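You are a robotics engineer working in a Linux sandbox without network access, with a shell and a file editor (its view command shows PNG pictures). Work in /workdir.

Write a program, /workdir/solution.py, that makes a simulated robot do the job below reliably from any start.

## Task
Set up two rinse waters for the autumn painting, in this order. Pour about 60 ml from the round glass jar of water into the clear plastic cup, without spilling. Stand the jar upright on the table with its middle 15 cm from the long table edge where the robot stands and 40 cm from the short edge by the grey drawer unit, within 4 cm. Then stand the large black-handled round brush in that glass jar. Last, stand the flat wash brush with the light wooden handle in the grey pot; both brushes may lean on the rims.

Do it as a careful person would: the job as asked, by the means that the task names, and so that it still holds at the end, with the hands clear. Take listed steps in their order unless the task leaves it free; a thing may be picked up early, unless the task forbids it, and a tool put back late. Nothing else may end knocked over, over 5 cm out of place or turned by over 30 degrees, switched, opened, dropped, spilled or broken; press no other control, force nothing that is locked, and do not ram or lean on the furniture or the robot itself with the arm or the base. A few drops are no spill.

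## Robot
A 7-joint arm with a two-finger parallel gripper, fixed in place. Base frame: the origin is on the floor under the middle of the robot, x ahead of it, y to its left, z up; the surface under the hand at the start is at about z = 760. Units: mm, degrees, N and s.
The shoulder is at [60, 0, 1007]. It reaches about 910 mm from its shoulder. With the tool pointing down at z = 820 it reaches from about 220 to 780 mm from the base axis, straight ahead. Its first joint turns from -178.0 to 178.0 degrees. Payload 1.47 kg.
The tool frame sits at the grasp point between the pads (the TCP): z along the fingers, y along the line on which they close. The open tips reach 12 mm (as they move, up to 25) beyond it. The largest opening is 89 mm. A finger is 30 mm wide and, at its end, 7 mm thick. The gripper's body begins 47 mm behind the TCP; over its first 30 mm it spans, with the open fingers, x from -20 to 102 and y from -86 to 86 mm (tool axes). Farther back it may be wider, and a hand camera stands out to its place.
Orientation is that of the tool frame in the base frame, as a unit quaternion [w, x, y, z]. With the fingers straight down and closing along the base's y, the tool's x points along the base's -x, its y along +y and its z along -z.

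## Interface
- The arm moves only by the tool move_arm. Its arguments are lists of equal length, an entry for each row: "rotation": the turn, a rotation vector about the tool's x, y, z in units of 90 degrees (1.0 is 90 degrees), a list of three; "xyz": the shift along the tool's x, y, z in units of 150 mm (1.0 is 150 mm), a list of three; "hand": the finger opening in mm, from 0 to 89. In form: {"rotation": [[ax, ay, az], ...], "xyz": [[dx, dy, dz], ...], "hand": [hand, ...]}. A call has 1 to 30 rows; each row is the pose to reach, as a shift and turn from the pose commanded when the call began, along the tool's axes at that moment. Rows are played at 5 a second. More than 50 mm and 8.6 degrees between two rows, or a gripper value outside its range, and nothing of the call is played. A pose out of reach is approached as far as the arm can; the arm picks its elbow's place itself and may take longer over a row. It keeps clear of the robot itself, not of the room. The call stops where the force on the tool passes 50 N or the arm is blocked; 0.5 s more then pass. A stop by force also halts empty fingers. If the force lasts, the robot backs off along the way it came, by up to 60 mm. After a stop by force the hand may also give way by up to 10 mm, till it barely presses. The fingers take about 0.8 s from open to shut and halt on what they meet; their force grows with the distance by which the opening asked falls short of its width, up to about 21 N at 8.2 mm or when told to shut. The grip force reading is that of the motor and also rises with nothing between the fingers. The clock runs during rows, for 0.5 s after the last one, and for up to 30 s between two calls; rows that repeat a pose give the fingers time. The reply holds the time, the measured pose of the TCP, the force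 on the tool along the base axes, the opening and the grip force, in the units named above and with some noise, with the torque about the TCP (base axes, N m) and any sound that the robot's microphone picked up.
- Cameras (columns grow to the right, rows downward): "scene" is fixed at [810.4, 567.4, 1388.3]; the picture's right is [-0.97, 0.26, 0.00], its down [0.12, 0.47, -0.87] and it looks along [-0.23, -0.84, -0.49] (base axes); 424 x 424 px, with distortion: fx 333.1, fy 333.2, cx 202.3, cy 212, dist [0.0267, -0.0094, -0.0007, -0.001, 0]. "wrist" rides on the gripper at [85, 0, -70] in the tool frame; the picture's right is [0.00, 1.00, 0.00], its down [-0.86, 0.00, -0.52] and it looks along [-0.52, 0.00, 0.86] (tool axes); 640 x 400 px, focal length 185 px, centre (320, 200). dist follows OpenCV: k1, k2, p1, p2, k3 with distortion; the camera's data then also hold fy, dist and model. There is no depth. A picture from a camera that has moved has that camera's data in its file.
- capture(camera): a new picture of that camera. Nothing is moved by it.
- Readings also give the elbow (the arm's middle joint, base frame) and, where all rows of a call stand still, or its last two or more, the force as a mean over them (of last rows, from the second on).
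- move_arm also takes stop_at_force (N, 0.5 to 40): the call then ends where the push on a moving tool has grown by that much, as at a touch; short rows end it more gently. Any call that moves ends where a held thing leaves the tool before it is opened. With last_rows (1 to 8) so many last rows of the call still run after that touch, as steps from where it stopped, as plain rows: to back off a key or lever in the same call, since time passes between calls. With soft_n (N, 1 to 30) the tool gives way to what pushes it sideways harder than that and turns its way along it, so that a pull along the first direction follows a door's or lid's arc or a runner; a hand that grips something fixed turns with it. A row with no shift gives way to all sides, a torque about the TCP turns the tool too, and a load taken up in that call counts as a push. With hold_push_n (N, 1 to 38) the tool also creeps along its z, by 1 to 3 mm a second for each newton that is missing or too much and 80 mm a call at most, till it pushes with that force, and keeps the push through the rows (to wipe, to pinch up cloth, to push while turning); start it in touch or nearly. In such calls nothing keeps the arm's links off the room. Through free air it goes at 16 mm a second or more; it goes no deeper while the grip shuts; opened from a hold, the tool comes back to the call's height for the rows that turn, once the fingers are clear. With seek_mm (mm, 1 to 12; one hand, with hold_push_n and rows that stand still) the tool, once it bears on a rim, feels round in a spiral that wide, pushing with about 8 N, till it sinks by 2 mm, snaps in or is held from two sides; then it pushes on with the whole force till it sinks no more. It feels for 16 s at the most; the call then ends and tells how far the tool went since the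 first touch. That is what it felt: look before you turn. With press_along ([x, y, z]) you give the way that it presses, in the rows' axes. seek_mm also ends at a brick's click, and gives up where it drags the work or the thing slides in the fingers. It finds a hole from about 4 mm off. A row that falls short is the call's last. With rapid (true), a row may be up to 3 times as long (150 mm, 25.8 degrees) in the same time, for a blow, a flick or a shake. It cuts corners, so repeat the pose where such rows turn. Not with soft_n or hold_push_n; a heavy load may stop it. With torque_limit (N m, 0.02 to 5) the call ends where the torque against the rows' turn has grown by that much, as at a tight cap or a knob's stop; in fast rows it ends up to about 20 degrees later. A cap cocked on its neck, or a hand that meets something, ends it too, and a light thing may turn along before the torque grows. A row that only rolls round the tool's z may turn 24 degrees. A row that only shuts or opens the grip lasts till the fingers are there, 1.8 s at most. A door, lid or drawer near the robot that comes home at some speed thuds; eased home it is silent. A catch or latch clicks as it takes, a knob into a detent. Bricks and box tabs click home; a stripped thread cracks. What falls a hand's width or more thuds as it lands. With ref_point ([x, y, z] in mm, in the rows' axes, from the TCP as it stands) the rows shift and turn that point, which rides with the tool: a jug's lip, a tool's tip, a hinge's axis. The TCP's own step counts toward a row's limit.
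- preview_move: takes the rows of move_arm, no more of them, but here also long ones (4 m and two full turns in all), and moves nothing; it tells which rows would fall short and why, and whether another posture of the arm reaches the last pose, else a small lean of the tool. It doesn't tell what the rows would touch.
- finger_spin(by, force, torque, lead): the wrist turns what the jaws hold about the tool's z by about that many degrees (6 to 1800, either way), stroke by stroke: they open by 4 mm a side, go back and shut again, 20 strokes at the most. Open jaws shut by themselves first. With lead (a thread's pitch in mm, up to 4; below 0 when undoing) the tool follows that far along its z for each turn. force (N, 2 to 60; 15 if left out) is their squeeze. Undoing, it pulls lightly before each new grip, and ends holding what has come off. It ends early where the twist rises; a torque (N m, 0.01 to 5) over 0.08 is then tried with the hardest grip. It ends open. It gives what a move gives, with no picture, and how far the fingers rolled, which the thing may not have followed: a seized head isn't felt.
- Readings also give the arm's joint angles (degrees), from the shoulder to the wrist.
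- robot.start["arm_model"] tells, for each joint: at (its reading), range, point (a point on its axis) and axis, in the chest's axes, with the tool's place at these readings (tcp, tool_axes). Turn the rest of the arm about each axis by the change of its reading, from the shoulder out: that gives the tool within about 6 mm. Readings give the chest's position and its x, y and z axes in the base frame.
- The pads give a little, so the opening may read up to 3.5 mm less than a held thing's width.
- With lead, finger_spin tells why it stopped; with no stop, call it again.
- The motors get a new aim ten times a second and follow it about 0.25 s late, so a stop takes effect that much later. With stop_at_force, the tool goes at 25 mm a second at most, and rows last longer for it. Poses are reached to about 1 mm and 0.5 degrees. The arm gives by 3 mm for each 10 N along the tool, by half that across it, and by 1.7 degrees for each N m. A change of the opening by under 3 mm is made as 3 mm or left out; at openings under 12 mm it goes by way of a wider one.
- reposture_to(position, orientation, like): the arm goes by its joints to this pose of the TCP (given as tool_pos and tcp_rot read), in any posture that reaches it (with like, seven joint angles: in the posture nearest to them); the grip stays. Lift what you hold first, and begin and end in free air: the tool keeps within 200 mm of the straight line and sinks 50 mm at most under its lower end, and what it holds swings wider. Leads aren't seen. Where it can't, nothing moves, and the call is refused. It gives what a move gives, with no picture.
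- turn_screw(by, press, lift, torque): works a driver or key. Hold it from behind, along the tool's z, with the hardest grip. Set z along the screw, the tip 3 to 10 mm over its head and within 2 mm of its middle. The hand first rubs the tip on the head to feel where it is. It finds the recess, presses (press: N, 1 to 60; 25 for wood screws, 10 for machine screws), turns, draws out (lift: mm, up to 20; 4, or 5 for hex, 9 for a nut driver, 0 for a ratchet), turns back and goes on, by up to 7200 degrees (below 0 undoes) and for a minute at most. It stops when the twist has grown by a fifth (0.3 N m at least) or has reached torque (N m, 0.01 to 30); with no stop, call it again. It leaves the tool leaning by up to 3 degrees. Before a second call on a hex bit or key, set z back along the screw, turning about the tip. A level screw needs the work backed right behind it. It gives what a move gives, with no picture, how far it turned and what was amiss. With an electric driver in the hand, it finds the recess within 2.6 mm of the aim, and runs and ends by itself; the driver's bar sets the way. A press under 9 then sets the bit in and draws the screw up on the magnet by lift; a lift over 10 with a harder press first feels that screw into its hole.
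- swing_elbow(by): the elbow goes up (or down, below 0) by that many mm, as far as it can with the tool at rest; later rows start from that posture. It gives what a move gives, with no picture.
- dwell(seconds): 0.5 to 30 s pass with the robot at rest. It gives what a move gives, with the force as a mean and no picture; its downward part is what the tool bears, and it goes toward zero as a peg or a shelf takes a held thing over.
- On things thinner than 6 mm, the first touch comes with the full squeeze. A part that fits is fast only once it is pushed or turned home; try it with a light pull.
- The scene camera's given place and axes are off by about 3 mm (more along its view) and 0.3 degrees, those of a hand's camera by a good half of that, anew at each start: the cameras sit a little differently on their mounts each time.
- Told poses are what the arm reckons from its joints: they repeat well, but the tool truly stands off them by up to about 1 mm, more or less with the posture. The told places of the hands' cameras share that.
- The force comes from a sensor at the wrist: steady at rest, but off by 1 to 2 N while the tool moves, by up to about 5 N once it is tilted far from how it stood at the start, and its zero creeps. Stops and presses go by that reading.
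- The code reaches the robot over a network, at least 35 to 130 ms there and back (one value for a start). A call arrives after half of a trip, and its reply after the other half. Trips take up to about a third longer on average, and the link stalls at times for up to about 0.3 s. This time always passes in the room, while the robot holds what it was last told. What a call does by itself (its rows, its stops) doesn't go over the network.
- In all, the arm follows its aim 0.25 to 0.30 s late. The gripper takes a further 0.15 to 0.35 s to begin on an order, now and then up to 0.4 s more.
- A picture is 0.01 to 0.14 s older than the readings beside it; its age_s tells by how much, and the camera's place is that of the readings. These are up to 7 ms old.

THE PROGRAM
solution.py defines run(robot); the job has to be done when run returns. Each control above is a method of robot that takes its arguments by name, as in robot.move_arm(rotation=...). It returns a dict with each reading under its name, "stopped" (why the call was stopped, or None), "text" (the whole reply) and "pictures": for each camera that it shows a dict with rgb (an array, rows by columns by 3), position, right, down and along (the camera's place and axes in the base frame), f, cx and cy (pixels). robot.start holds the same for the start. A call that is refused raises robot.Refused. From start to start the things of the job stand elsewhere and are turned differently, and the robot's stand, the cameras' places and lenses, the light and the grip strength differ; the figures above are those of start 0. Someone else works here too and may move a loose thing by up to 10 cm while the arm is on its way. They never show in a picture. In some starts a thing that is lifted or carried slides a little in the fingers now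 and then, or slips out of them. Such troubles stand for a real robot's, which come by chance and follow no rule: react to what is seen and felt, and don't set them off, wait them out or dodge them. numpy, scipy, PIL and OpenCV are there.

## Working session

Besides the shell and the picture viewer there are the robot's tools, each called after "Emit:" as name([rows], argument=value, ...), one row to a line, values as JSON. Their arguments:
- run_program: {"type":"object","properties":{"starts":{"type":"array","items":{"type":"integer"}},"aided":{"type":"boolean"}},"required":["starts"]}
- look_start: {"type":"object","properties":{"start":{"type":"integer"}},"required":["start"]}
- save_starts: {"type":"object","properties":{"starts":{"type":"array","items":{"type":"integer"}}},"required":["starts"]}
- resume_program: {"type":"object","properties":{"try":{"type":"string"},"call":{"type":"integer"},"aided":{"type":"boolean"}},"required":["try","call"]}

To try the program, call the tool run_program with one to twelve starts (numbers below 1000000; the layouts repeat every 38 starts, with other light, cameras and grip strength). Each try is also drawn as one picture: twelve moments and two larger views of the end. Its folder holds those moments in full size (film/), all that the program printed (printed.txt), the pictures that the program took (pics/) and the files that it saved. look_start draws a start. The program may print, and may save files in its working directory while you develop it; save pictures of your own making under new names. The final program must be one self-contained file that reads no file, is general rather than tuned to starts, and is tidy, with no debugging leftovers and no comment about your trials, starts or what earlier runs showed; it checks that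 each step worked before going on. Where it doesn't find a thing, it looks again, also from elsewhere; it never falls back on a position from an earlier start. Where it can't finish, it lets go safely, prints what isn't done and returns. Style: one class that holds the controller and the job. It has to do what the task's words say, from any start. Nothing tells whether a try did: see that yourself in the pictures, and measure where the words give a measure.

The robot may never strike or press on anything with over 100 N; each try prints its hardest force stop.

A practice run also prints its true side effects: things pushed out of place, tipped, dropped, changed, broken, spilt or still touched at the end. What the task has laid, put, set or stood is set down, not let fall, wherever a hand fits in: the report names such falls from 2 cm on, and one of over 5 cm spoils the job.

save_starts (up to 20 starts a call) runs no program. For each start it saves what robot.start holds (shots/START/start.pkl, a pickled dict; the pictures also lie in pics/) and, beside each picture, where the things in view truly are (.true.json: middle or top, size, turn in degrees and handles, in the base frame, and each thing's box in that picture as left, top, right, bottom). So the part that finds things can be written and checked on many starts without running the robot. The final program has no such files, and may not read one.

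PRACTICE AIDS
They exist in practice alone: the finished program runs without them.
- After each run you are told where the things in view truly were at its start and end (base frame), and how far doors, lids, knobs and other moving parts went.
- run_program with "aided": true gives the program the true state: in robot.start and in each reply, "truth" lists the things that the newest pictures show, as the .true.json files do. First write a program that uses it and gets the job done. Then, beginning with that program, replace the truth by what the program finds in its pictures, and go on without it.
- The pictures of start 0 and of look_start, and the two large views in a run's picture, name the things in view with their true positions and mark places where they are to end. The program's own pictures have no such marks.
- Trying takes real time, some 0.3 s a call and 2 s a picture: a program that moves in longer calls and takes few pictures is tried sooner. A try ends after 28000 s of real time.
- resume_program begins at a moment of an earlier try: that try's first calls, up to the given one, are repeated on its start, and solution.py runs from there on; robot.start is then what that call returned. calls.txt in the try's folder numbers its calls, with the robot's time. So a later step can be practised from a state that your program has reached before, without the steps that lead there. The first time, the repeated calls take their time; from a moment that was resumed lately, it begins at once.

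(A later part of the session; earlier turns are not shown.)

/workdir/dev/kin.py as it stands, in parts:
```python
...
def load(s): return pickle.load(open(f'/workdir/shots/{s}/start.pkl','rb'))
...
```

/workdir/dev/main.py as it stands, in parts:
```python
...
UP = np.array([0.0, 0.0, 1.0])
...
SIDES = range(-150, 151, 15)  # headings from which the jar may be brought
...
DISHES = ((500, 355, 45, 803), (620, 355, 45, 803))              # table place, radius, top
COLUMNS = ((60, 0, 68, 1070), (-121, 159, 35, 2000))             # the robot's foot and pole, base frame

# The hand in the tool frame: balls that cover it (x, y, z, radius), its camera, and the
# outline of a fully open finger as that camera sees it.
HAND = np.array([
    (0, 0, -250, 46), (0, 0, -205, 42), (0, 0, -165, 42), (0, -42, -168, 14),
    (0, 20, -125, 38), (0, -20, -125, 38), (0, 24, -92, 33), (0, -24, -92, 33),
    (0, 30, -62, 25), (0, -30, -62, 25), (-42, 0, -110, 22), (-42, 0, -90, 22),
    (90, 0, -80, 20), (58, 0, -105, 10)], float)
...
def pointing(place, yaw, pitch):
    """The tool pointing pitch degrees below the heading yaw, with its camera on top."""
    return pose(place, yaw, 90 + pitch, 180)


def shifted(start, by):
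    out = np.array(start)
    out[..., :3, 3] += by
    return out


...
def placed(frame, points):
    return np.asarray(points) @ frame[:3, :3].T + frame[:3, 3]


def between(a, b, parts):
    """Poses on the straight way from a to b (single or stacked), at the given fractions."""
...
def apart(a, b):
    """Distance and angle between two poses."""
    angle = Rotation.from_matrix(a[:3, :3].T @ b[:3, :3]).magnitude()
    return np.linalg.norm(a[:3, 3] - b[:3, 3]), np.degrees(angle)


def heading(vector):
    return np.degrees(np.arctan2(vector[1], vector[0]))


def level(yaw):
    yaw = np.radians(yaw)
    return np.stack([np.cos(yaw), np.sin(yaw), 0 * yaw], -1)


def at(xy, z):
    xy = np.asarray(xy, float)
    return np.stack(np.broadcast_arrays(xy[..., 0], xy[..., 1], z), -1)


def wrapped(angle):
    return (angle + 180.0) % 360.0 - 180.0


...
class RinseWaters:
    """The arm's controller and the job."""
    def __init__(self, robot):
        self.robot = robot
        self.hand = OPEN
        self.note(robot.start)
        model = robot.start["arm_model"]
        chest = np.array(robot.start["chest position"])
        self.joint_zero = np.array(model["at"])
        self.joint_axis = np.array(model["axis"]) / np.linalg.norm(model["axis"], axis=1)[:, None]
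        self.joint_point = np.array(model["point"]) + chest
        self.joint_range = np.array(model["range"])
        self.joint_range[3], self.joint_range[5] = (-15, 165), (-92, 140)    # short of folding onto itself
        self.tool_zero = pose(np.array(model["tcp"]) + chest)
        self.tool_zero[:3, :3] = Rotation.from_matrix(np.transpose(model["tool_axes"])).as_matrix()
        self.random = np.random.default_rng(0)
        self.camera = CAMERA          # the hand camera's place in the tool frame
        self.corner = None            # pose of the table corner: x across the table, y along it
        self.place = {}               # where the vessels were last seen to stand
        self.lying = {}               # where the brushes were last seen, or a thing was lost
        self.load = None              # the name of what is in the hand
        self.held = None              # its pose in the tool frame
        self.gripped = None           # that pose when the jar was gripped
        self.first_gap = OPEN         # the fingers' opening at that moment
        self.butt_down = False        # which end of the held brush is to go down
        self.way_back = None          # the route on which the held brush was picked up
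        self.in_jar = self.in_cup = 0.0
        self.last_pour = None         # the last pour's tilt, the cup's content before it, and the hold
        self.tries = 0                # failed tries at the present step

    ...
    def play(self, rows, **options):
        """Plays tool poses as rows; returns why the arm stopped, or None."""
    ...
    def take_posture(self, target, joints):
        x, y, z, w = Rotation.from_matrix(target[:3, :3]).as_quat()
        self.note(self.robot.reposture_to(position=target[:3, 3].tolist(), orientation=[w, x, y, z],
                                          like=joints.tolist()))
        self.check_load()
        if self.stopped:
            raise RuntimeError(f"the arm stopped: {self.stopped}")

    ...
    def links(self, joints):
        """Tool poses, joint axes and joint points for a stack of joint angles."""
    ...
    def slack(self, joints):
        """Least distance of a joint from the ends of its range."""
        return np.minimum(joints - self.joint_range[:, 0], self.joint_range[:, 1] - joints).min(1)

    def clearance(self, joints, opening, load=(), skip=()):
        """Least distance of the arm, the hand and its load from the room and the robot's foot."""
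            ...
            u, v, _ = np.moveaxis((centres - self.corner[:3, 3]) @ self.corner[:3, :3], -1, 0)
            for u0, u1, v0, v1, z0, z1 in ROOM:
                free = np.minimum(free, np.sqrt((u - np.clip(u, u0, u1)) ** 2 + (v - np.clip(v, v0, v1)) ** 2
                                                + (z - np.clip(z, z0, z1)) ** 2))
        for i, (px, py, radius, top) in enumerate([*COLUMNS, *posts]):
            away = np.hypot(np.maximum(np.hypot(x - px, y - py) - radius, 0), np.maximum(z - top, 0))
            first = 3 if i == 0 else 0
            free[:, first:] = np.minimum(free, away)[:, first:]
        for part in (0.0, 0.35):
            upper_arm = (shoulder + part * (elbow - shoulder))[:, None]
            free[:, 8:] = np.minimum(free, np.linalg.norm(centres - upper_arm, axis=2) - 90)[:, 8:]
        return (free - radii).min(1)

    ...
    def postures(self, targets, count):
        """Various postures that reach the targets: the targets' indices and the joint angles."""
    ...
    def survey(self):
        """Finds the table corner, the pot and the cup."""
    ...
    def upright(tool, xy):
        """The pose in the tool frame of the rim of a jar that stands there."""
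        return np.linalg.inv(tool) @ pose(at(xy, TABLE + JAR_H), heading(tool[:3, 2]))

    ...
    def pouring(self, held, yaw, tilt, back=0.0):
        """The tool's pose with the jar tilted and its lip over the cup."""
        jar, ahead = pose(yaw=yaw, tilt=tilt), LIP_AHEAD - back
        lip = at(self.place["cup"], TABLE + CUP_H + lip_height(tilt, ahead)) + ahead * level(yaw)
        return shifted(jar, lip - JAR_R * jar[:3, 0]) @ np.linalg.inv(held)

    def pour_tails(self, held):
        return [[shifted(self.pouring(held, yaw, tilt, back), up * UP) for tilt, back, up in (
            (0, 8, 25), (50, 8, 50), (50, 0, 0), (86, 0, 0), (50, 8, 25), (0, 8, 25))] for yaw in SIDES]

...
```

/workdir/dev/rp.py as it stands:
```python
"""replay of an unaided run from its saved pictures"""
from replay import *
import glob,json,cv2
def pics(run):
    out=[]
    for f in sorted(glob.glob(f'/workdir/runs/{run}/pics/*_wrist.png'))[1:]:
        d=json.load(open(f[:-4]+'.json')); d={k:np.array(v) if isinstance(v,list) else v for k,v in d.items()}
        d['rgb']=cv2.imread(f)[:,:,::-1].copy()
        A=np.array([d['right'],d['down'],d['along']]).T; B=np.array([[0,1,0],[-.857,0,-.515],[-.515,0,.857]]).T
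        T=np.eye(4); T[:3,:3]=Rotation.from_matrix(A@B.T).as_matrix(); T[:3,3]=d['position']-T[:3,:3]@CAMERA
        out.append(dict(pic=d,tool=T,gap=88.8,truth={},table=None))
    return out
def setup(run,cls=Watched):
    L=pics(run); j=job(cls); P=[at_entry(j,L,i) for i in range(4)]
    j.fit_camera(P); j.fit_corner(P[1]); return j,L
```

View /workdir/runs/024_start681865/film.png

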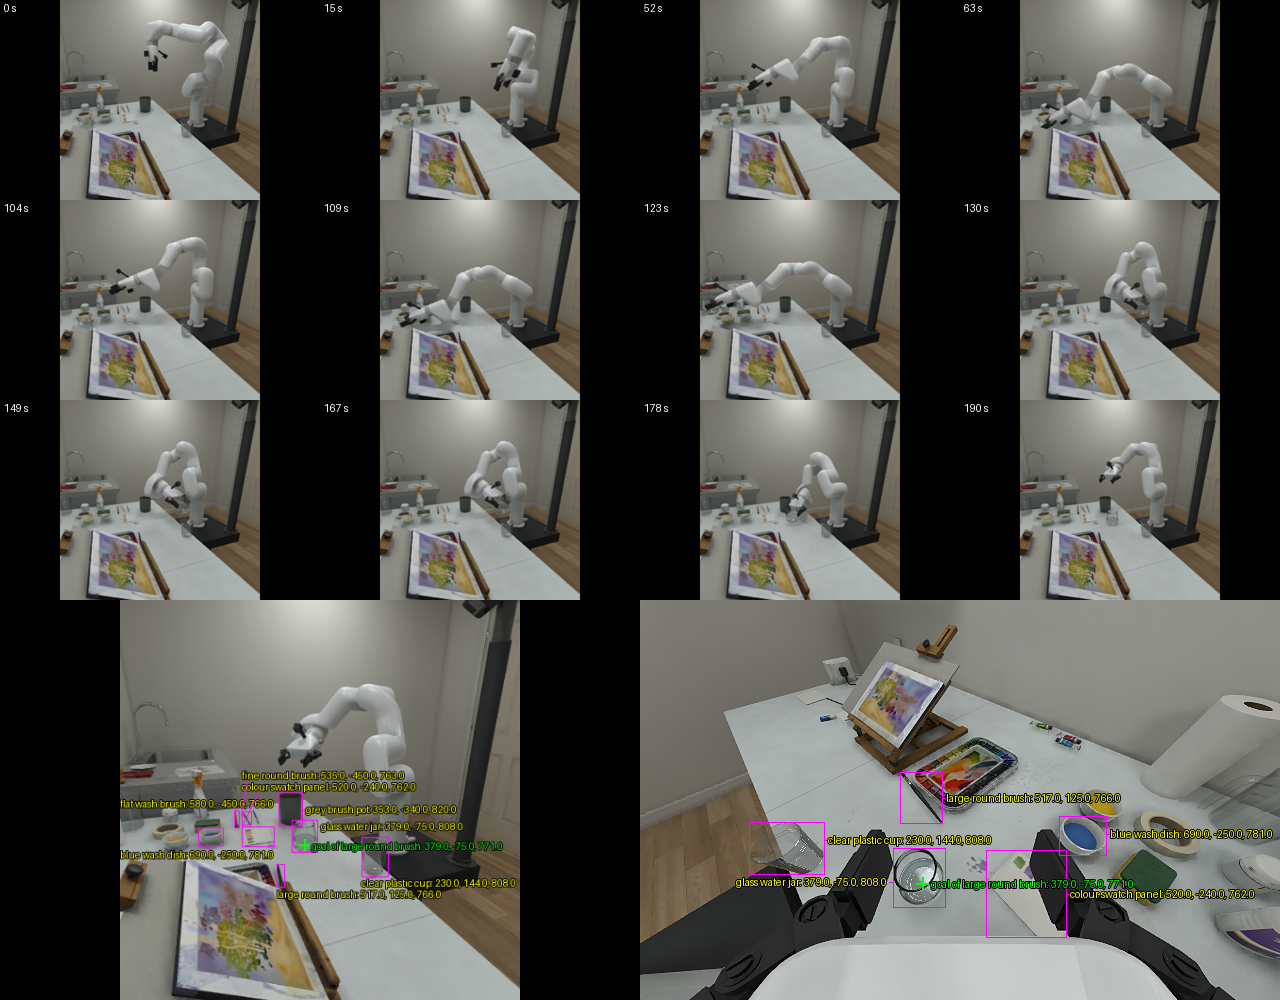

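```bash
cd /workdir/dev; cut -c1-200 ../runs/024_start681865/calls.txt | sed -n 14,80p; cat > t30.py <<'EOF'
from rp import *
import sys
j,L=setup(sys.argv[1],RinseWaters)
for i in range(4,len(L)):
    e=L[i]; T=e['tool']; print(i,np.round(T[:3,3]),'pitch',np.round(np.degrees(np.arcsin(T[2,2])),1),'yaw',round(heading(T[:3,2])),'yawy',round(heading(T[:3,1])-90))
EOF
python3 t30.py 024_start681865; cat fake.py | head -120; cat replay.py
```

```text
14 54.7 s capture
15 56.2 s move_arm
16 56.3 s capture
17 57.2 s move_arm
18 59.0 s move_arm
19 60.2 s move_arm
20 61.4 s move_arm
21 63.2 s move_arm
22 63.3 s capture
23 65.2 s move_arm
24 66.4 s move_arm
25 67.9 s move_arm
26 69.5 s move_arm
27 71.3 s move_arm
28 71.4 s capture
29 103.7 s reposture_to
30 105.1 s move_arm
31 105.2 s capture
32 106.5 s move_arm
33 106.6 s capture
34 108.2 s move_arm
35 108.2 s capture
36 109.2 s move_arm
37 111.0 s move_arm
38 112.2 s move_arm
39 113.5 s move_arm
40 115.2 s move_arm
41 115.3 s capture
42 117.2 s move_arm
43 123.1 s move_arm
44 129.9 s move_arm
45 131.0 s move_arm
46 131.1 s capture
47 132.6 s move_arm
48 133.6 s move_arm
49 133.7 s capture
50 139.1 s move_arm
51 139.2 s capture
52 143.7 s move_arm
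53 143.8 s capture
54 149.0 s move_arm
55 149.0 s capture
56 152.3 s move_arm
57 152.4 s capture
58 157.9 s move_arm
59 158.0 s capture
60 162.8 s move_arm
61 162.8 s capture
62 167.2 s move_arm
63 171.5 s move_arm
64 175.6 s move_arm
65 175.6 s capture
66 177.8 s move_arm
67 180.8 s move_arm
68 182.2 s move_arm
69 183.8 s move_arm
70 185.8 s move_arm
71 187.9 s move_arm
72 189.5 s move_arm
4 [ 631.  -48. 1062.] pitch -49.4 yaw 0 yawy -180
5 [ 705. -106.  911.] pitch -28.2 yaw -9 yawy -189
6 [ 760. -115.  871.] pitch -28.1 yaw -9 yawy -189
7 [ 810. -124.  840.] pitch -28.1 yaw -9 yawy -189
8 [ 810. -124.  818.] pitch -28.6 yaw -9 yawy -189
9 [ 594. -125. 1063.] pitch -48.7 yaw 0 yawy -180
10 [ 703. -106.  895.] pitch -20.1 yaw -9 yawy -189
11 [ 760. -117.  863.] pitch -20.4 yaw -10 yawy -190
12 [ 814. -125.  840.] pitch -20.0 yaw -9 yawy -189
13 [ 815. -125.  818.] pitch -20.2 yaw -9 yawy -189
14 [242.  94. 951.] pitch -19.9 yaw 105 yawy -75
15 [242.  95. 956.] pitch -20.2 yaw 105 yawy -75
16 [242.  95. 956.] pitch -19.9 yaw 105 yawy -75
17 [242.  96. 957.] pitch -20.2 yaw 105 yawy -75
18 [242.  95. 956.] pitch -20.0 yaw 105 yawy -75
19 [242.  95. 956.] pitch -20.0 yaw 105 yawy -75
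20 [242.  96. 957.] pitch -20.7 yaw 105 yawy -75
21 [242.  96. 957.] pitch -20.0 yaw 105 yawy -75
22 [376. -76. 956.] pitch -20.6 yaw 45 yawy -135
import sys,time,traceback
from aided import *
import kin
SEED=int(os.environ.get('SEED',0))
class Fake:
    class Refused(Exception): pass
    def __init__(s,k,jitter=None):
        s.start=dict(kin.load(k)); s.tr=kin.truth(k)
        if jitter: jitter(s.tr)
        s.m=RinseWaters(s); s.q=np.array(s.start['joint angles']); s.gap=89; s.t=0; s.bad=[]; s.hit=False; s.job=None; s.rng=np.random.default_rng(SEED+k)
        for t in s.tr.values():
            if 'centre' in t and SEED: t['centre']=list(t['centre']+np.r_[s.rng.normal(0,2,2),0])
    def rep(s,stopped=None):
        T=s.m.links(s.q[None])[0][0]; x,y,z,w=Rotation.from_matrix(T[:3,:3]).as_quat()
        return {'t':s.t,'tool_pos':T[:3,3],'tcp_rot':[w,x,y,z],'joint angles':s.q,'finger_gap':s.gap,'stopped':stopped}
    def move_arm(s,rotation,xyz,hand,stop_at_force=None):
        T0=s.m.links(s.q[None])[0][0]; prev=T0
        for r,p in zip(rotation,xyz):
            L=pose(np.array(p)*150); L[:3,:3]=Rotation.from_rotvec(np.array(r)*np.pi/2).as_matrix(); T=T0@L
            d,a=apart(prev,T); assert d<50 and a<8.6,(d,a)
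            for U in between(prev,T,[.5,1]):
                q=s.m.solve(s.q[None]+s.rng.normal(0,.15,7),U[None],3)[0]
                for _ in range(6):
                    if s.m.slack(q)[0]>=-2: break
                    s.hit=True; q=s.m.solve(np.clip(q,s.m.joint_range[:,0]-1,s.m.joint_range[:,1]+1),U[None],2)[0]
                s.q=q[0]
            c=s.m.clearance(s.q[None],s.gap)[0] if s.job is None else s.job.clearance(s.q[None],s.gap,(),['jar','cup','pot'])[0]
            if c<-6 or s.hit: s.bad.append((sys._getframe(4).f_code.co_name,'limit' if s.hit else 'room %.0f'%c))
            s.hit=False
            prev=T; s.t+=.2
        s.t+=.5
        if hand[-1]==0 and s.gap==89: s.gap=82
        elif hand[-1]==0 and s.gap<50: s.gap=9
        elif hand[-1]>0: s.gap=hand[-1]
        return s.rep('as much as was asked' if stop_at_force else None)
    def reposture_to(s,position,orientation,like): s.q=np.array(like); s.t+=4; return s.rep()
class Blind(RinseWaters):
    pours=0
    def look(s): return None
    def fit_camera(s,p): pass
    def fit_corner(s,p):
        T=s.robot.tr['painting table front']['top']; s.corner=pose((T[0]-135,T[1]-885,0)); return True
    def find_vessel(s,p,name,*a):
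        if name=='jar' and 'jar' in s.place: return s.place['jar']
        return np.array(s.robot.tr[NAMES[name]]['centre'][:2])
    def find_brush(s,p,name,*a):
        t=s.robot.tr[NAMES[name]]; c=np.array(t['centre'][:2]); w=level(t['yaw'])[:2]*BRUSHES[name]['parts'][2]/2
        return np.array([c+w,c-w])
    def see_rim(s,p,held): return held
    def within_rim(s,*a): return True
    def brush_turned(s,*a): return False
    def see_water(s,p,*a): return 0,37.5
    def water_in_cup(s,p): s.pours+=1; return [None,47,60][min(s.pours-1,2)]
    def brush_stands(s,name): s.view(s.place[BRUSHES[name]['vessel']],400,85,0); return not s.tries
    def take_brush(s,name):
        super().take_brush(name); B=s.tool@s.held; t=s.robot.tr[NAMES[name]]; T=s.tool
        rev=(B[:2,2]@level(t['yaw'])[:2]>0)==BRUSHES[name]['bristles down']
        h=np.linalg.inv(s.held); lean=np.degrees(np.arcsin(-h[2,2])); cant=heading(h[:3,2])
        if rev or abs(lean-BRUSHES[name]['lean'])>1 or abs(cant)>1: print('  brush',name,'REVERSED' if rev else '','lean %.0f cant %.0f'%(lean,cant))
    def carry(s,plan):
        print('  carry',sys._getframe(1).f_code.co_name,'cost %.0f'%plan[0],plan[1] is not None and SIDES[plan[1]%len(SIDES)]); return super().carry(plan)
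    def move(s,*st,**k):
        super().move(*st,**k)
        load=s.jar_balls(s.held) if s.load=='jar' else ()
        c=s.clearance(s.joints[None],s.gap,(),['jar','cup','pot'])[0]
        fr=sys._getframe(1).f_code.co_name
        if c<6 and fr not in('take_brush',): print('  tight',fr,'room %.0f'%c)
        if fr=='take_jar' and k.get('step')==16 and k.get('smooth'): print('  grasp pitch %.0f held'%np.degrees(np.arcsin(-s.tool[2,2])),s.held[:3,3])
if __name__=='__main__':
    for k in map(int,sys.argv[1:]):
        t=time.time(); print('start',k); f=Fake(k)
        f.job=Blind(f); f.job.random=np.random.default_rng(SEED)
        try: f.job.run()
        except Exception as e: print('FAILED',repr(e)); traceback.print_exc(limit=-2)
        if f.bad: print('  tight BAD',len(f.bad),f.bad[0],f.bad[len(f.bad)//2])
        print('   cpu %.1f sim %.0f'%(time.time()-t,f.t))
from aided import *
import lg,kin
class Stub:
    Refused=KeyError
    def __init__(s): s.start=kin.load(0); s.truth={}; s.log=[]
    def capture(s,camera): return {'pictures':{'wrist':s.e['pic']}}
def job(cls=Watched): return cls(Stub())
def at_entry(j,L,i,state=True):
    e=L[i]; j.robot.e=e; j.robot.truth=e.get('all') or {**{NAMES[k]:v for k,v in e['truth'].items()},'painting table front':e['table']}; j.robot.log=[0]*(i+1); j.tool=e['tool']; j.gap=e['gap']
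    if state and 'state' in e:
        for k,v in e['state'].items(): setattr(j,k,v if k!='place' else dict(v))
    return j.look()
```

```bash
cd /workdir; cat > solution.py <<'EOF'
import sys; sys.path.insert(0,'/workdir/dev')
import pickle, numpy as np
from main import *
import kin
def run(robot):
    print({k:v for k,v in robot.start.items() if k not in('pictures','text','arm_model')}, 'arm_model' in robot.start)
    class R: start={**kin.load(31),**{k:v for k,v in robot.start.items() if k!='pictures'}}
    j=RinseWaters(R); j.robot=robot; j.hand=0
    j.place['cup']=np.array([230.,144]); j.held=j.upright(pointing((815,-125,818),-9,20.2),np.array([815.,-125]))
    def pv(rows):
        local=np.linalg.inv(j.tool)@np.array(rows)
        r=robot.preview_move(rotation=(Rotation.from_matrix(local[:, :3, :3]).as_rotvec() / (np.pi / 2)).tolist(),xyz=(local[:, :3, 3] / 150).tolist(), hand=[0.0] * len(local))
        print({k:v for k,v in r.items() if k!='pictures'})
    tails=j.pour_tails(j.held)
    for yaw in (105,90,75,60):
        print(yaw); pv(tails[list(SIDES).index(yaw)])
    yaw=105
    for tilt in np.linspace(0,50,13)[:5]:
        T=shifted(j.pouring(j.held,yaw,tilt,8),(25+tilt/2)*UP); s=j.play([T]); print(tilt,s,j.joints.tolist(),apart(j.tool,T))
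EOF
python3 -c "
import sys; sys.path.insert(0,'dev')
import kin; print(kin.load(31).keys())"
```

```text
dict_keys(['stopped', 'text', 't', 'tool_pos', 'tcp_rot', 'contact_force', 'wrist_torque', 'finger_gap', 'grasp_force', 'joint angles', 'elbow', 'chest position', 'chest axes', 'pictures', 'arm_model'])
```

Emit:
resume_program(try="024_start681865", call=45)

```text
start 681865: the program ran to its end; ended at 134 s after 9 calls; force stops 0; side effects: water jar is still touched; picture: runs/025_start681865/film.png
truly, at the start (base frame, mm): glass water jar middle [815.0, -125.0, 808.0], turned -46.0 degrees; clear plastic cup middle [230.0, 144.0, 808.0], turned 74.0 degrees; painting table front top [325.0, 280.0, 760.0], turned -90.0 degrees; large round brush middle [517.0, 125.0, 766.0], turned 82.0 degrees; flat wash brush middle [580.0, -450.0, 766.0], turned 86.0 degrees; grey brush pot middle [353.0, -340.0, 820.0], turned -4.0 degrees; colour swatch panel middle [520.0, -240.0, 762.0], turned -93.0 degrees
truly, at the end (base frame, mm): glass water jar middle [245.0, 87.0, 953.0], turned 71.0 degrees; clear plastic cup middle [230.0, 144.0, 808.0], turned 74.0 degrees; painting table front top [325.0, 280.0, 760.0], turned -90.0 degrees; large round brush middle [517.0, 125.0, 766.0], turned 82.0 degrees; flat wash brush middle [580.0, -450.0, 766.0], turned 86.0 degrees; grey brush pot middle [353.0, -340.0, 820.0], turned -4.0 degrees
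truly, parts that move: water spray bottle trigger turns from 0 (shut) to 20 (open) degrees: -0 at the start, -0 to -0 on the way, -0 at the end
{'stopped': None, 't': 130.1, 'tool_pos': [242.4, 95.7, 950.5], 'tcp_rot': [-0.458, 0.499, 0.649, 0.346], 'contact_force': [0.3, 0.4, -3.2], 'wrist_torque': [-0.05, 0.01, 0.04], 'finger_gap': 85.7, 'grasp_force': 20.8, 'joint angles': [-59.4, 20.0, 31.9, 145.8, -141.9, -75.9, 20.3], 'elbow': [156.0, -107.9, 1266.7], "joints allow a turn about the tool's z of": [0.0, -20.0], 'chest position': [0.2, -0.0, 1007.1], 'chest axes': [[1.0, 0.0, -0.0001], [0.0, 1.0, 0.0], [0.0001, 0.0, 1.0]]} True
105
{'stopped': None, 'text': 'every row is in reach', 'every row is in reach': ''}
90
{'stopped': None, 'text': 'every row is in reach', 'every row is in reach': ''}
75
{'stopped': None, 'text': "would fall short: row 1, 6 (row 1: the arm would meet the robot's body; short by 3.0 mm and 4.0 degrees; no clear posture reaches the last pose from here; it does with the tool turned by [1.0, 5.0, 14.0] degrees about the base axes)", 'would fall short': "row 1, 6 (row 1: the arm would meet the robot's body; short by 3.0 mm and 4.0 degrees; no clear posture reaches the last pose from here; it does with the tool turned by [1.0, 5.0, 14.0] degrees about the base axes)"}
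60
{'stopped': None, 'text': "would fall short: row 1, 2, 3, 5, 6 (row 1: the arm would meet the robot's body; short by 16.0 mm and 19.0 degrees; no clear posture reaches the last pose from here; it does with the tool turned by [5.0, 9.0, 28.0] degrees about the base axes)", 'would fall short': "row 1, 2, 3, 5, 6 (row 1: the arm would meet the robot's body; short by 16.0 mm and 19.0 degrees; no clear posture reaches the last pose from here; it does with the tool turned by [5.0, 9.0, 28.0] degrees about the base axes)"}
0.0 None [-59.4, 19.2, 32.2, 146.1, -141.4, -76.0, 20.1] (np.float64(0.7938385292302009), np.float64(0.24217972760514145))
4.166666666666667 None [-59.9, 14.0, 32.3, 146.5, -141.2, -76.5, 21.2] (np.float64(0.9458447789590715), np.float64(0.491335251329968))
8.333333333333334 None [-59.5, 9.1, 32.9, 146.3, -141.2, -77.3, 22.5] (np.float64(1.3717160433065183), np.float64(0.36339428160298076))
12.5 None [-59.0, 4.3, 33.1, 145.8, -141.7, -77.7, 24.8] (np.float64(0.4490823497866317), np.float64(0.6850070124535322))
16.666666666666668 stopped in row 1: the arm was blocked (arm near the robot's body); the commanded pose is now the measured one [-59.0, 4.3, 33.1, 145.8, -141.7, -77.8, 24.8] (np.float64(2.6582270745639236), np.float64(3.638131592430066))
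```

```bash
cd /workdir; cp dev/main.py solution.py; cd dev; cat > t31.py <<'EOF'
from main import *
import kin
np.set_printoptions(precision=0,suppress=True,linewidth=200)
class R: start=kin.load(31)
j=RinseWaters(R)
print(j.joint_point, j.joint_range)
def parts(q,opening=85):
    tool, axes, points = j.links(np.array([q],float))
    shoulder, elbow, wrist = points[:, 1], points[:, 3], points[:, 4]
    arm = [(0.35 * shoulder + 0.65 * elbow, 72), (elbow + 35 * axes[:, 3], 60), (elbow - 25 * axes[:, 3], 60),
               (wrist - 290 * axes[:, 4] + 15 * axes[:, 3], 58), (wrist - 235 * axes[:, 4], 48),
               (wrist - 190 * axes[:, 4], 46), (wrist - 150 * axes[:, 4], 44),
               (wrist - 100 * axes[:, 4] - 40 * axes[:, 5], 38), (wrist - 50 * axes[:, 4] - 58 * axes[:, 5], 36),
               (wrist - 52 * axes[:, 5], 42), (wrist + 5 * axes[:, 5], 44),
               ((wrist + tool[:, :3, 3] - 205 * tool[:, :3, 2]) / 2, 42)]
    C=np.r_[[c[0] for c,_ in arm],placed(tool[0],HAND[:,:3])]; r=np.r_[[r for _,r in arm],HAND[:,3]]
    print('shoulder',shoulder,'elbow',elbow,'wrist',wrist,'tcp',tool[0,:3,3])
    print(' col',np.hypot(np.maximum(np.hypot(C[:,0]-60,C[:,1])-68,0),np.maximum(C[:,2]-1070,0))-r)
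    for part in (0,.35): print(' ua',np.linalg.norm(C-(shoulder+part*(elbow-shoulder)),axis=1)-90-r)
    print(' z',C[:,2])
    print(' clearance',j.clearance(np.array([q],float),opening))
for q in ([-59.4, 19.2, 32.2, 146.1, -141.4, -76.0, 20.1],[-59.0, 4.3, 33.1, 145.8, -141.7, -77.7, 24.8],[-58.5, -0.5, 33.3, 145.3, -142.2, -78.1, 27.2]): parts(q)
EOF
python3 t31.py; ls ../runs/025_start681865/film
```

```text
[[  60.   -0. 1007.]
 [  60.   -0. 1007.]
 [   8.   22. 1294.]
 [  43.  -16. 1304.]
 [ 280. -267. 1367.]
 [ 280. -267. 1367.]
 [ 333. -322. 1270.]] [[-175.  175.]
 [-116.  118.]
 [-175.  175.]
 [ -15.  165.]
 [-175.  175.]
 [ -92.  140.]
 [-175.  175.]]
shoulder [[  60.   -0. 1007.]] elbow [[ 154. -105. 1269.]] wrist [[ 335. -143.  970.]] tcp [243.  97. 952.]
 col [ 38. 155. 152. 177. 164. 156. 158. 198. 228. 234. 195. 169. 162. 139. 119. 113. 127.  89. 128.  81. 139.  79. 124. 119. 114. 126.]
 ua [ 31. 150. 149. 179. 166. 155. 151. 184. 207. 212. 175. 147. 142. 118.  97.  91. 105.  68. 108.  61. 120.  61. 110. 106. 100. 108.]
 ua [-73.  47.  45.  82.  76.  76.  85. 132. 169. 189. 158. 124. 102.  88.  79.  73.  99.  64. 111.  70. 131.  83. 122. 125.  79.  89.]
 z [1177. 1275. 1265. 1245. 1191. 1149. 1111. 1077. 1036.  987.  969.  997. 1038. 1023. 1009. 1010.  995.  995.  984.  984.  973.  974.  951.  944. 1064. 1043.]
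 clearance [31.]
shoulder [[  60.   -0. 1007.]] elbow [[ 118.  -42. 1296.]] wrist [[ 340. -138. 1041.]] tcp [245.  89. 963.]
 col [ 53. 167. 165. 183. 165. 153. 151. 189. 218. 232. 197. 166. 153. 132. 115. 108. 126.  88. 128.  81. 139.  79. 126. 121. 116. 125.]
 ua [ 31. 150. 149. 180. 166. 156. 152. 185. 208. 214. 177. 149. 145. 120.  98.  92. 105.  67. 107.  59. 118.  58. 105. 101. 107. 112.]
 ua [-73.  47.  45.  82.  77.  77.  86. 133. 170. 190. 159. 125. 104.  89.  78.  71.  97.  61. 108.  66. 128.  77. 117. 119.  82.  90.]
 z [1195. 1297. 1295. 1291. 1243. 1204. 1170. 1141. 1104. 1059. 1039. 1058. 1100. 1076. 1054. 1055. 1032. 1032. 1014. 1014.  997.  997.  988.  977. 1082. 1069.]
 clearance [27.]
shoulder [[  60.   -0. 1007.]] elbow [[ 106.  -20. 1300.]] wrist [[ 341. -132. 1065.]] tcp [246.  86. 966.]
 col [ 56. 170. 171. 186. 168. 155. 152. 188. 217. 230. 196. 164. 152. 130. 114. 106. 125.  87. 128.  81. 139.  80. 126. 121. 118. 125.]
 ua [ 31. 150. 149. 181. 168. 157. 154. 187. 210. 216. 179. 151. 147. 122. 100.  94. 106.  69. 107.  60. 118.  58. 104. 100. 110. 115.]
 ua [-73.  47.  45.  83.  78.  79.  87. 135. 171. 191. 160. 126. 106.  90.  79.  71.  97.  61. 108.  65. 128.  75. 115. 117.  85.  92.]
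 z [1198. 1300. 1301. 1302. 1257. 1220. 1187. 1161. 1126. 1083. 1063. 1079. 1120. 1093. 1068. 1070. 1043. 1044. 1023. 1023. 1004. 1005. 1001.  989. 1086. 1077.]
 clearance [27.]
00_0s.png
01_5s.png
02_14s.png
03_51s.png
04_57s.png
05_63s.png
06_103s.png
07_108s.png
08_114s.png
09_122s.png
10_129s.png
11_134s.png
```

View /workdir/runs/025_start681865/film.png

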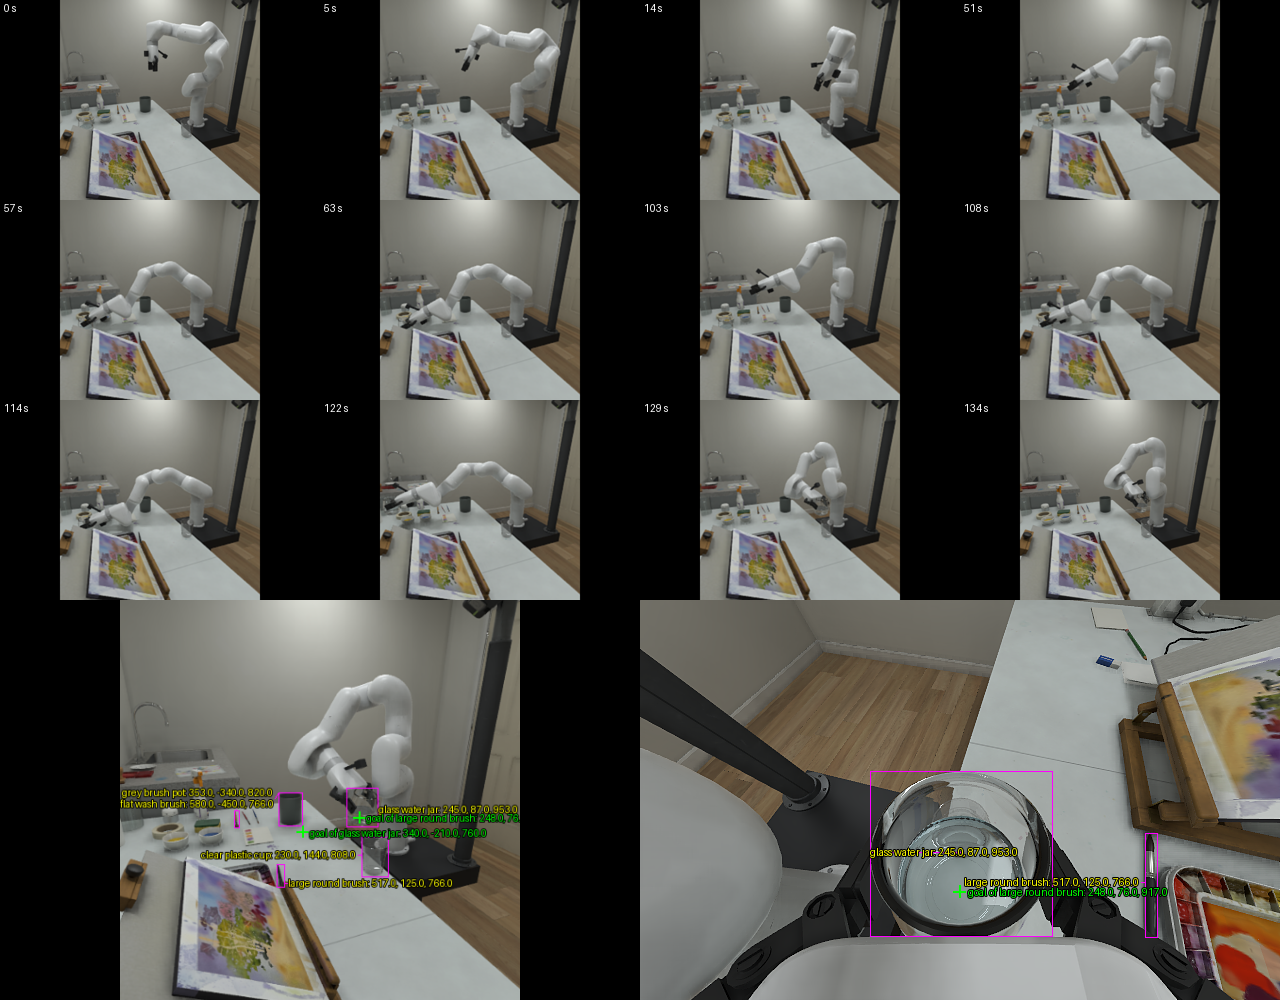

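```bash
cd /workdir; cat > solution.py <<'EOF'
import sys; sys.path.insert(0,'/workdir/dev')
import pickle, numpy as np
from main import *
def run(robot):
    j=RinseWaters(robot); j.survey(); rng=np.random.default_rng(5); out=[]
    home=j.tool.copy(); n=0
    while len(out)<44 and n<2000:
        n+=1
        a=rng.uniform(-45,45); spot=np.array([60,0,0])+at(rng.uniform(250,300)*level(a)[:2],rng.uniform(960,1120))
        T=pointing(spot,a+rng.choice([-1,1])*rng.uniform(40,130),rng.uniform(20,95))
        idx,Q=j.postures(T[None],6)
        if not len(idx): continue
        goal=shifted(T,-170*level(a))
        c=j.clearance(Q,85); el=j.links(Q)[2][:,3,2]
        Q=Q[(c>35)&(el>1180)&(j.slack(Q)>12)]
        if not len(Q): continue
        q=Q[0]
        if min(j.clearance((j.joints+p*(q-j.joints))[None],85)[0] for p in np.linspace(0,1,15))<30: continue
        try: j.take_posture(T,q)
        except Exception as e: print('ref',str(e)[:80]); continue
        j.hand=85
        s=j.play(between(j.tool,goal,np.arange(1,29)/28))
        out.append((s,j.joints.copy(),j.gap)); print(s and s[:90],j.joints.tolist(),'%.0f'%j.clearance(j.joints[None],j.gap)[0],'%.0f'%apart(j.tool,goal)[0])
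        j.play(between(j.tool,T,np.arange(1,7)/6))
    pickle.dump(out,open('blocks.pkl','wb'))
EOF
```

```text
(no output)
```

Emit:
run_program(starts=[31], aided=true)

```text
start 31: the program ran to its end; ended at 72 s after 19 calls; force stops 0; side effects: none; picture: runs/026_start31/film.png
truly, at the start (base frame, mm): glass water jar middle [815.0, -125.0, 808.0], turned -46.0 degrees; clear plastic cup middle [230.0, 144.0, 808.0], turned 74.0 degrees; painting table front top [325.0, 280.0, 760.0], turned -90.0 degrees; large round brush middle [517.0, 125.0, 766.0], turned 82.0 degrees; flat wash brush middle [580.0, -450.0, 766.0], turned 86.0 degrees; grey brush pot middle [353.0, -340.0, 820.0], turned -4.0 degrees; rigger brush middle [490.0, -450.0, 763.0], turned 88.0 degrees; colour swatch panel middle [520.0, -240.0, 762.0], turned -93.0 degrees; fine round brush middle [535.0, -450.0, 763.0], turned 93.0 degrees
truly, at the end (base frame, mm): glass water jar middle [815.0, -125.0, 808.0], turned -46.0 degrees; clear plastic cup middle [230.0, 144.0, 808.0], turned 74.0 degrees; painting table front top [325.0, 280.0, 760.0], turned -90.0 degrees; large round brush middle [517.0, 125.0, 766.0], turned 82.0 degrees; flat wash brush middle [580.0, -450.0, 766.0], turned 86.0 degrees; grey brush pot middle [353.0, -340.0, 820.0], turned -4.0 degrees
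truly, parts that move: easel frame turns from 33 (shut) to 60 (open) degrees: 33.2 at the start, 33.2 to 33.2 on the way, 33.2 at the end
None [1.8, -54.3, -26.9, 151.9, -159.8, -77.9, 88.9] -8 1
None [110.0, 81.5, -142.7, 136.1, -2.8, 114.6, 78.0] 32 1
None [-40.9, -46.2, -13.9, 160.4, 22.2, 102.9, -139.0] -23 23
None [8.3, -82.8, 7.1, 146.8, 6.1, 113.6, 38.1] -15 1
```

```bash
cd /workdir; cp dev/main.py solution.py
```

```text
(no output)
```

```bash
cd /workdir; cat > solution.py <<'EOF'
import sys; sys.path.insert(0,'/workdir/dev')
import pickle, numpy as np
from main import *
def run(robot):
    j=RinseWaters(robot); j.survey(); rng=np.random.default_rng(5); out=[]
    n=0; refs=0
    while len(out)<50 and n<6000:
        n+=1
        a=rng.uniform(-30,40); spot=np.array([60,0,0])+at(rng.uniform(240,290)*level(a)[:2],rng.uniform(950,1130))
        side=1 if len(out)%5 else -1
        T=pointing(spot,a+side*rng.uniform(50,130),rng.uniform(15,75))
        idx,Q=j.postures(T[None],8)
        if not len(idx): continue
        goal=shifted(T,-150*level(a))
        c=j.clearance(Q,85); el=j.links(Q)[2][:,3,2]
        Q=Q[(c>20)&(el>1180)&(j.slack(Q)>10)&(np.abs(wrapped(a-side*75-Q[:,0]))<45)]
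        if not len(Q): continue
        q=Q[0]
        if min(j.clearance((j.joints+p*(q-j.joints))[None],85)[0] for p in np.linspace(0,1,15))<12: continue
        try: j.take_posture(T,q)
        except Exception as e: refs+=1; continue
        j.hand=85
        s=j.play(between(j.tool,goal,np.arange(1,29)/28))
        out.append((s,j.joints.copy(),j.gap,apart(j.tool,goal))); print(s and s[35:70],j.joints.tolist(),'%.0f'%j.clearance(j.joints[None],j.gap)[0],'%.0f'%apart(j.tool,goal)[0])
        j.play(between(j.tool,T,np.arange(1,7)/6))
    print(n,refs)
    pickle.dump(out,open('blocks.pkl','wb'))
EOF
```

```text
(no output)
```

Emit:
run_program(starts=[31], aided=true)

```text
start 31: the program ran to its end; ended at 419 s after 100 calls; force stops 0; side effects: none; picture: runs/027_start31/film.png
truly, at the start (base frame, mm): glass water jar middle [815.0, -125.0, 808.0], turned -46.0 degrees; clear plastic cup middle [230.0, 144.0, 808.0], turned 74.0 degrees; painting table front top [325.0, 280.0, 760.0], turned -90.0 degrees; large round brush middle [517.0, 125.0, 766.0], turned 82.0 degrees; flat wash brush middle [580.0, -450.0, 766.0], turned 86.0 degrees; grey brush pot middle [353.0, -340.0, 820.0], turned -4.0 degrees; rigger brush middle [490.0, -450.0, 763.0], turned 88.0 degrees; colour swatch panel middle [520.0, -240.0, 762.0], turned -93.0 degrees; fine round brush middle [535.0, -450.0, 763.0], turned 93.0 degrees
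truly, at the end (base frame, mm): glass water jar middle [815.0, -125.0, 808.0], turned -46.0 degrees; clear plastic cup middle [230.0, 144.0, 808.0], turned 74.0 degrees; painting table front top [325.0, 280.0, 760.0], turned -90.0 degrees; large round brush middle [517.0, 125.0, 766.0], turned 82.0 degrees; flat wash brush middle [580.0, -450.0, 766.0], turned 86.0 degrees; grey brush pot middle [353.0, -340.0, 820.0], turned -4.0 degrees
truly, parts that move: easel frame turns from 33 (shut) to 60 (open) degrees: 33.2 at the start, 33.2 to 33.2 on the way, 33.2 at the end
None [78.1, -43.7, 23.6, 158.0, -32.2, 117.5, 133.3] -18 9
None [-7.6, -41.4, -12.2, 153.0, -173.6, -62.2, 109.2] -18 38
None [11.5, -32.3, -35.4, 148.2, 21.5, 119.9, -142.1] -17 6
None [1.8, -59.2, -42.3, 155.4, 19.1, 109.5, -115.2] -23 26
None [-21.1, -44.3, -26.6, 151.2, -164.5, -73.4, 80.1] -30 1
None [-9.5, -43.5, 32.1, 148.3, 174.5, -70.3, -88.9] -30 5
None [-16.1, -39.8, -34.8, 145.0, 10.5, 110.2, -138.1] 4 1
None [11.0, -18.2, -11.7, 144.6, -164.0, -82.5, 29.4] -19 5
None [4.7, -32.6, -40.8, 153.5, 18.5, 109.4, -142.3] -18 10
None [8.4, -32.1, -32.6, 147.2, 17.2, 115.1, -144.5] -11 1
None [18.0, -52.1, 15.3, 150.9, -14.9, 107.5, 133.2] -10 1
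None [-4.1, -25.1, -4.3, 136.1, 24.7, 129.9, -152.7] 30 1
None [-11.9, -50.5, -16.3, 152.5, 20.7, 109.5, -131.8] -9 1
None [-63.8, 9.7, -17.4, 151.5, -147.6, -88.3, 8.3] -19 16
None [-4.2, -37.7, -23.6, 158.1, 21.5, 105.5, -142.3] -18 1
None [-4.4, -39.4, 47.0, 152.5, -7.9, 104.6, 138.5] -11 0
None [-1.2, -60.5, -9.4, 151.9, 20.6, 108.7, -122.4] -5 1
None [-12.1, -60.6, -12.7, 143.7, 22.2, 120.5, -120.7] 1 0
None [-40.6, -25.1, 5.5, 141.9, 24.3, 135.0, -160.0] -1 0
None [-51.4, -56.9, -22.3, 144.3, 27.9, 119.4, -114.7] -60 1
None [50.4, -34.0, -10.8, 132.8, -18.5, 131.6, 164.7] 29 2
None [-20.7, -41.1, -25.6, 149.4, 21.0, 117.0, -137.5] -17 1
None [-8.9, -45.7, -29.4, 160.8, 31.6, 111.8, -130.2] -24 42
None [-38.7, -47.5, -17.4, 155.8, 15.9, 105.1, -139.0] -29 32
None [20.8, -28.3, -27.7, 141.3, 17.0, 127.3, -150.0] -5 1
None [103.0, -61.3, -1.3, 142.9, -25.4, 128.9, 138.0] 8 1
None [-45.2, -44.4, 3.0, 137.9, 16.6, 130.5, -159.8] -21 1
None [-5.0, -39.2, -28.6, 145.7, 13.3, 109.5, -139.0] 5 1
None [-51.1, 1.6, -20.2, 155.4, -144.4, -80.1, 14.6] -21 53
None [1.3, -21.0, -6.1, 144.2, 15.8, 122.7, -163.3] -15 11
None [10.1, -87.0, 19.8, 156.0, 0.5, 101.3, 65.0] -18 17
6000 0
```

```bash
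cd /workdir; cp dev/main.py solution.py
```

```text
(no output)
```

```bash
cd /workdir/dev; cat > t32.py <<'EOF'
from main import *
import kin,pickle
np.set_printoptions(precision=0,suppress=True,linewidth=200)
class R: start=kin.load(31)
j=RinseWaters(R)
D=[(d[1],d[3][0]) for d in pickle.load(open('/workdir/runs/027_start31/blocks.pkl','rb'))]
D+=[(np.array(q),d) for q,d in (([-59.4, 19.2, 32.2, 146.1, -141.4, -76.0, 20.1],0),([-59.0, 4.3, 33.1, 145.8, -141.7, -77.7, 24.8],99))]
def balls(q,opening=85):
    tool, axes, points = j.links(q[None])
    fingers = [ball for side in (-1, 1) for ball in (
            (0, side * (0.34 * opening + 42), -38 - 0.33 * opening, 15),
            (0, side * (opening / 2 + 7), -20 - opening / 8, 11),
            (8, side * (opening / 2 + 6), 1 - opening / 8, 7), (-8, side * (opening / 2 + 6), 1 - opening / 8, 7))]
    B=np.array([*HAND,*fingers]); return placed(tool[0],B[:,:3]),B[:,3],axes[0],points[0]
for q,d in D:
    C,r,ax,pt=balls(q); sh=pt[1]; up=ax[2]*np.sign(ax[2]@(pt[2]-sh)); F=np.array([np.cross(ax[1],up),ax[1],up])
    out=[]
    for off in (55,-55):
        dist=np.array([np.linalg.norm(C-(sh+off*ax[1]+h*up),axis=1)-r for h in (0,50,100)]); k=np.unravel_index(dist.argmin(),dist.shape)
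        out.append('%4.0f h%d ball%2d'%(dist.min(),k[0],k[1]))
    col=np.hypot(np.hypot(C[:,0]-60,C[:,1]),np.maximum(C[:,2]-1007,0))-r
    print(q,'short %3.0f'%d,'old %3.0f'%j.clearance(q[None],85)[0],out,'col %3.0f ball %d z %.0f'%(col.min(),col.argmin(),C[col.argmin(),2]))
print(ax[1])
EOF
python3 t32.py
```

```text
[ 78. -44.  24. 158. -32. 118. 133.] short   9 old -18 ['  97 h0 ball18', '  57 h0 ball21'] col  72 ball 18 z 1064
[  -8.  -41.  -12.  153. -174.  -62.  109.] short  38 old -18 ['  67 h0 ball14', '  96 h0 ball11'] col  72 ball 14 z 1022
[  12.  -32.  -35.  148.   22.  120. -142.] short   6 old -17 ['  90 h0 ball17', '  83 h0 ball14'] col  73 ball 17 z 1034
[   2.  -59.  -42.  155.   19.  110. -115.] short  26 old -23 ['  77 h0 ball17', '  71 h0 ball14'] col  67 ball 17 z 1038
[ -21.  -44.  -27.  151. -164.  -73.   80.] short   1 old -30 ['  69 h0 ball14', '  86 h0 ball14'] col  60 ball 14 z 1062
[-10. -44.  32. 148. 174. -70. -89.] short   5 old -30 ['  64 h0 ball18', '  90 h0 ball18'] col  59 ball 18 z 1051
[ -16.  -40.  -35.  145.   10.  110. -138.] short   1 old   4 [' 127 h0 ball16', '  86 h0 ball16'] col  94 ball 16 z 1028
[  11.  -18.  -12.  145. -164.  -82.   29.] short   5 old -19 ['  78 h0 ball16', '  85 h0 ball14'] col  71 ball 16 z 1006
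[   5.  -33.  -41.  154.   18.  109. -142.] short  10 old -18 ['  87 h0 ball16', '  66 h0 ball14'] col  71 ball 16 z 1001
[   8.  -32.  -33.  147.   17.  115. -144.] short   1 old -11 [' 100 h0 ball16', '  88 h0 ball14'] col  79 ball 16 z 1028
[ 18. -52.  15. 151. -15. 108. 133.] short   1 old -10 ['  98 h0 ball18', '  87 h0 ball20'] col  80 ball 20 z 1031
[  -4.  -25.   -4.  136.   25.  130. -153.] short   1 old  30 [' 112 h1 ball16', ' 146 h0 ball17'] col 119 ball 17 z 1078
[ -12.  -50.  -16.  152.   21.  110. -132.] short   1 old  -9 ['  74 h0 ball16', '  98 h0 ball14'] col  81 ball 17 z 1023
[ -64.   10.  -17.  152. -148.  -88.    8.] short  16 old -19 ['  64 h0 ball16', '  95 h0 ball14'] col  71 ball 14 z 1001
[  -4.  -38.  -24.  158.   22.  106. -142.] short   1 old -18 ['  70 h0 ball16', '  80 h0 ball14'] col  72 ball 14 z 1009
[ -4. -39.  47. 152.  -8. 105. 138.] short   0 old -11 ['  65 h0 ball18', ' 114 h0 ball20'] col  74 ball 20 z 981
[  -1.  -60.   -9.  152.   21.  109. -122.] short   1 old  -5 ['  73 h0 ball16', ' 112 h0 ball14'] col  85 ball 17 z 1040
[ -12.  -61.  -13.  144.   22.  120. -121.] short   0 old   1 ['  95 h0 ball17', ' 127 h0 ball17'] col  98 ball 17 z 1095
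[ -41.  -25.    6.  142.   24.  135. -160.] short   0 old  -1 ['  71 h1 ball17', ' 125 h1 ball17'] col  91 ball 17 z 1069
[ -51.  -57.  -22.  144.   28.  119. -115.] short   1 old -60 [' 112 h0 ball17', ' 143 h1 ball14'] col 117 ball 17 z 1109
[ 50. -34. -11. 133. -18. 132. 165.] short   2 old  29 [' 150 h1 ball20', ' 111 h1 ball20'] col 122 ball 21 z 1090
[ -21.  -41.  -26.  149.   21.  117. -138.] short   1 old -17 ['  81 h0 ball16', '  91 h0 ball14'] col  73 ball 17 z 1036
[  -9.  -46.  -29.  161.   32.  112. -130.] short  42 old -24 ['  62 h0 ball17', '  92 h0 ball14'] col  66 ball 14 z 1050
[ -39.  -48.  -17.  156.   16.  105. -139.] short  32 old -29 ['  76 h0 ball16', '  82 h0 ball14'] col  73 ball 16 z 998
[  21.  -28.  -28.  141.   17.  127. -150.] short   1 old  -6 [' 111 h0 ball17', '  88 h0 ball17'] col  84 ball 17 z 1055
[103. -61.  -1. 143. -25. 129. 138.] short   1 old   8 [' 135 h1 ball21', '  80 h1 ball21'] col  97 ball 21 z 1093
[ -45.  -44.    3.  138.   17.  130. -160.] short   1 old -21 ['  99 h0 ball17', ' 121 h0 ball17'] col  97 ball 17 z 1087
[  -5.  -39.  -29.  146.   13.  110. -139.] short   1 old   5 [' 119 h0 ball16', '  98 h0 ball16'] col  95 ball 16 z 1029
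[ -51.    2.  -20.  155. -144.  -80.   15.] short  53 old -21 ['  65 h0 ball14', ' 102 h0 ball14'] col  68 ball 14 z 992
[   1.  -21.   -6.  144.   16.  123. -163.] short  11 old -15 ['  85 h0 ball16', '  98 h0 ball16'] col  75 ball 16 z 1028
[ 10. -87.  20. 156.   0. 101.  65.] short  17 old -18 ['  88 h0 ball21', '  90 h0 ball21'] col  72 ball 21 z 1042
[ -59.   19.   32.  146. -141.  -76.   20.] short   0 old  31 ['  75 h0 ball14', ' 172 h0 ball14'] col 117 ball 14 z 975
[ -59.    4.   33.  146. -142.  -78.   25.] short  99 old  27 ['  70 h0 ball14', ' 169 h0 ball14'] col 117 ball 14 z 1000
[1. 1. 0.]
```

```bash
cd /workdir/dev; cp main.py main_024.py; python3 - <<'EOF'
s=open('main.py').read()
def rep(a,b):
    global s
    assert s.count(a)==1,(a,s.count(a))
    s=s.replace(a,b)
rep('''        for part in (0.0, 0.35):
            upper_arm = (shoulder + part * (elbow - shoulder))[:, None]
            free[:, 8:] = np.minimum(free, np.linalg.norm(centres - upper_arm, axis=2) - 90)[:, 8:]
''','''        for part, aside, radius in UPPER_ARM:
            ball = shoulder + part * (elbow - shoulder) + aside * axes[:, 1]
            free[:, 8:] = np.minimum(free[:, 8:], np.linalg.norm(centres[:, 8:] - ball[:, None], axis=2) - radius)
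''')
rep('''# the robot's foot and pole, base frame
''','''# the robot's foot and pole, base frame
# Balls round the upper arm: the part of the way to the elbow, the offset along the shoulder's axis, the radius.
UPPER_ARM = ((0, 0, 90), (0.35, 0, 90), (0, 55, 72), (0.25, 55, 72))
''')
open('main.py','w').write(s)
EOF
nproc; ls; cat t1[0-9].py | grep -n "jitter" | head
```

```text
2
__pycache__
aided.py
allfake.sh
base.py
calls.py
chk.py
exp.py
fake.py
iktest.py
kin.py
lay.py
lg.py
main.py
main_022.py
main_023.py
main_024.py
main_old.py
main_v1.py
main_v2.py
main_v3.py
main_v4.py
mont.py
ortho.py
replay.py
rp.py
shape.pkl
shape.py
summ.sh
t.py
t10.py
t11.py
t12.py
t13.py
t14.py
t15.py
t16.py
t17.py
t18.py
t19.py
t2.py
t20.py
t21.py
t22.py
t23.py
t24.py
t25.py
t26.py
t27.py
t28.py
t29.py
t3.py
t30.py
t31.py
t32.py
t4.py
t5.py
t6.py
t7.py
t8.py
t9.py
vis.py
```

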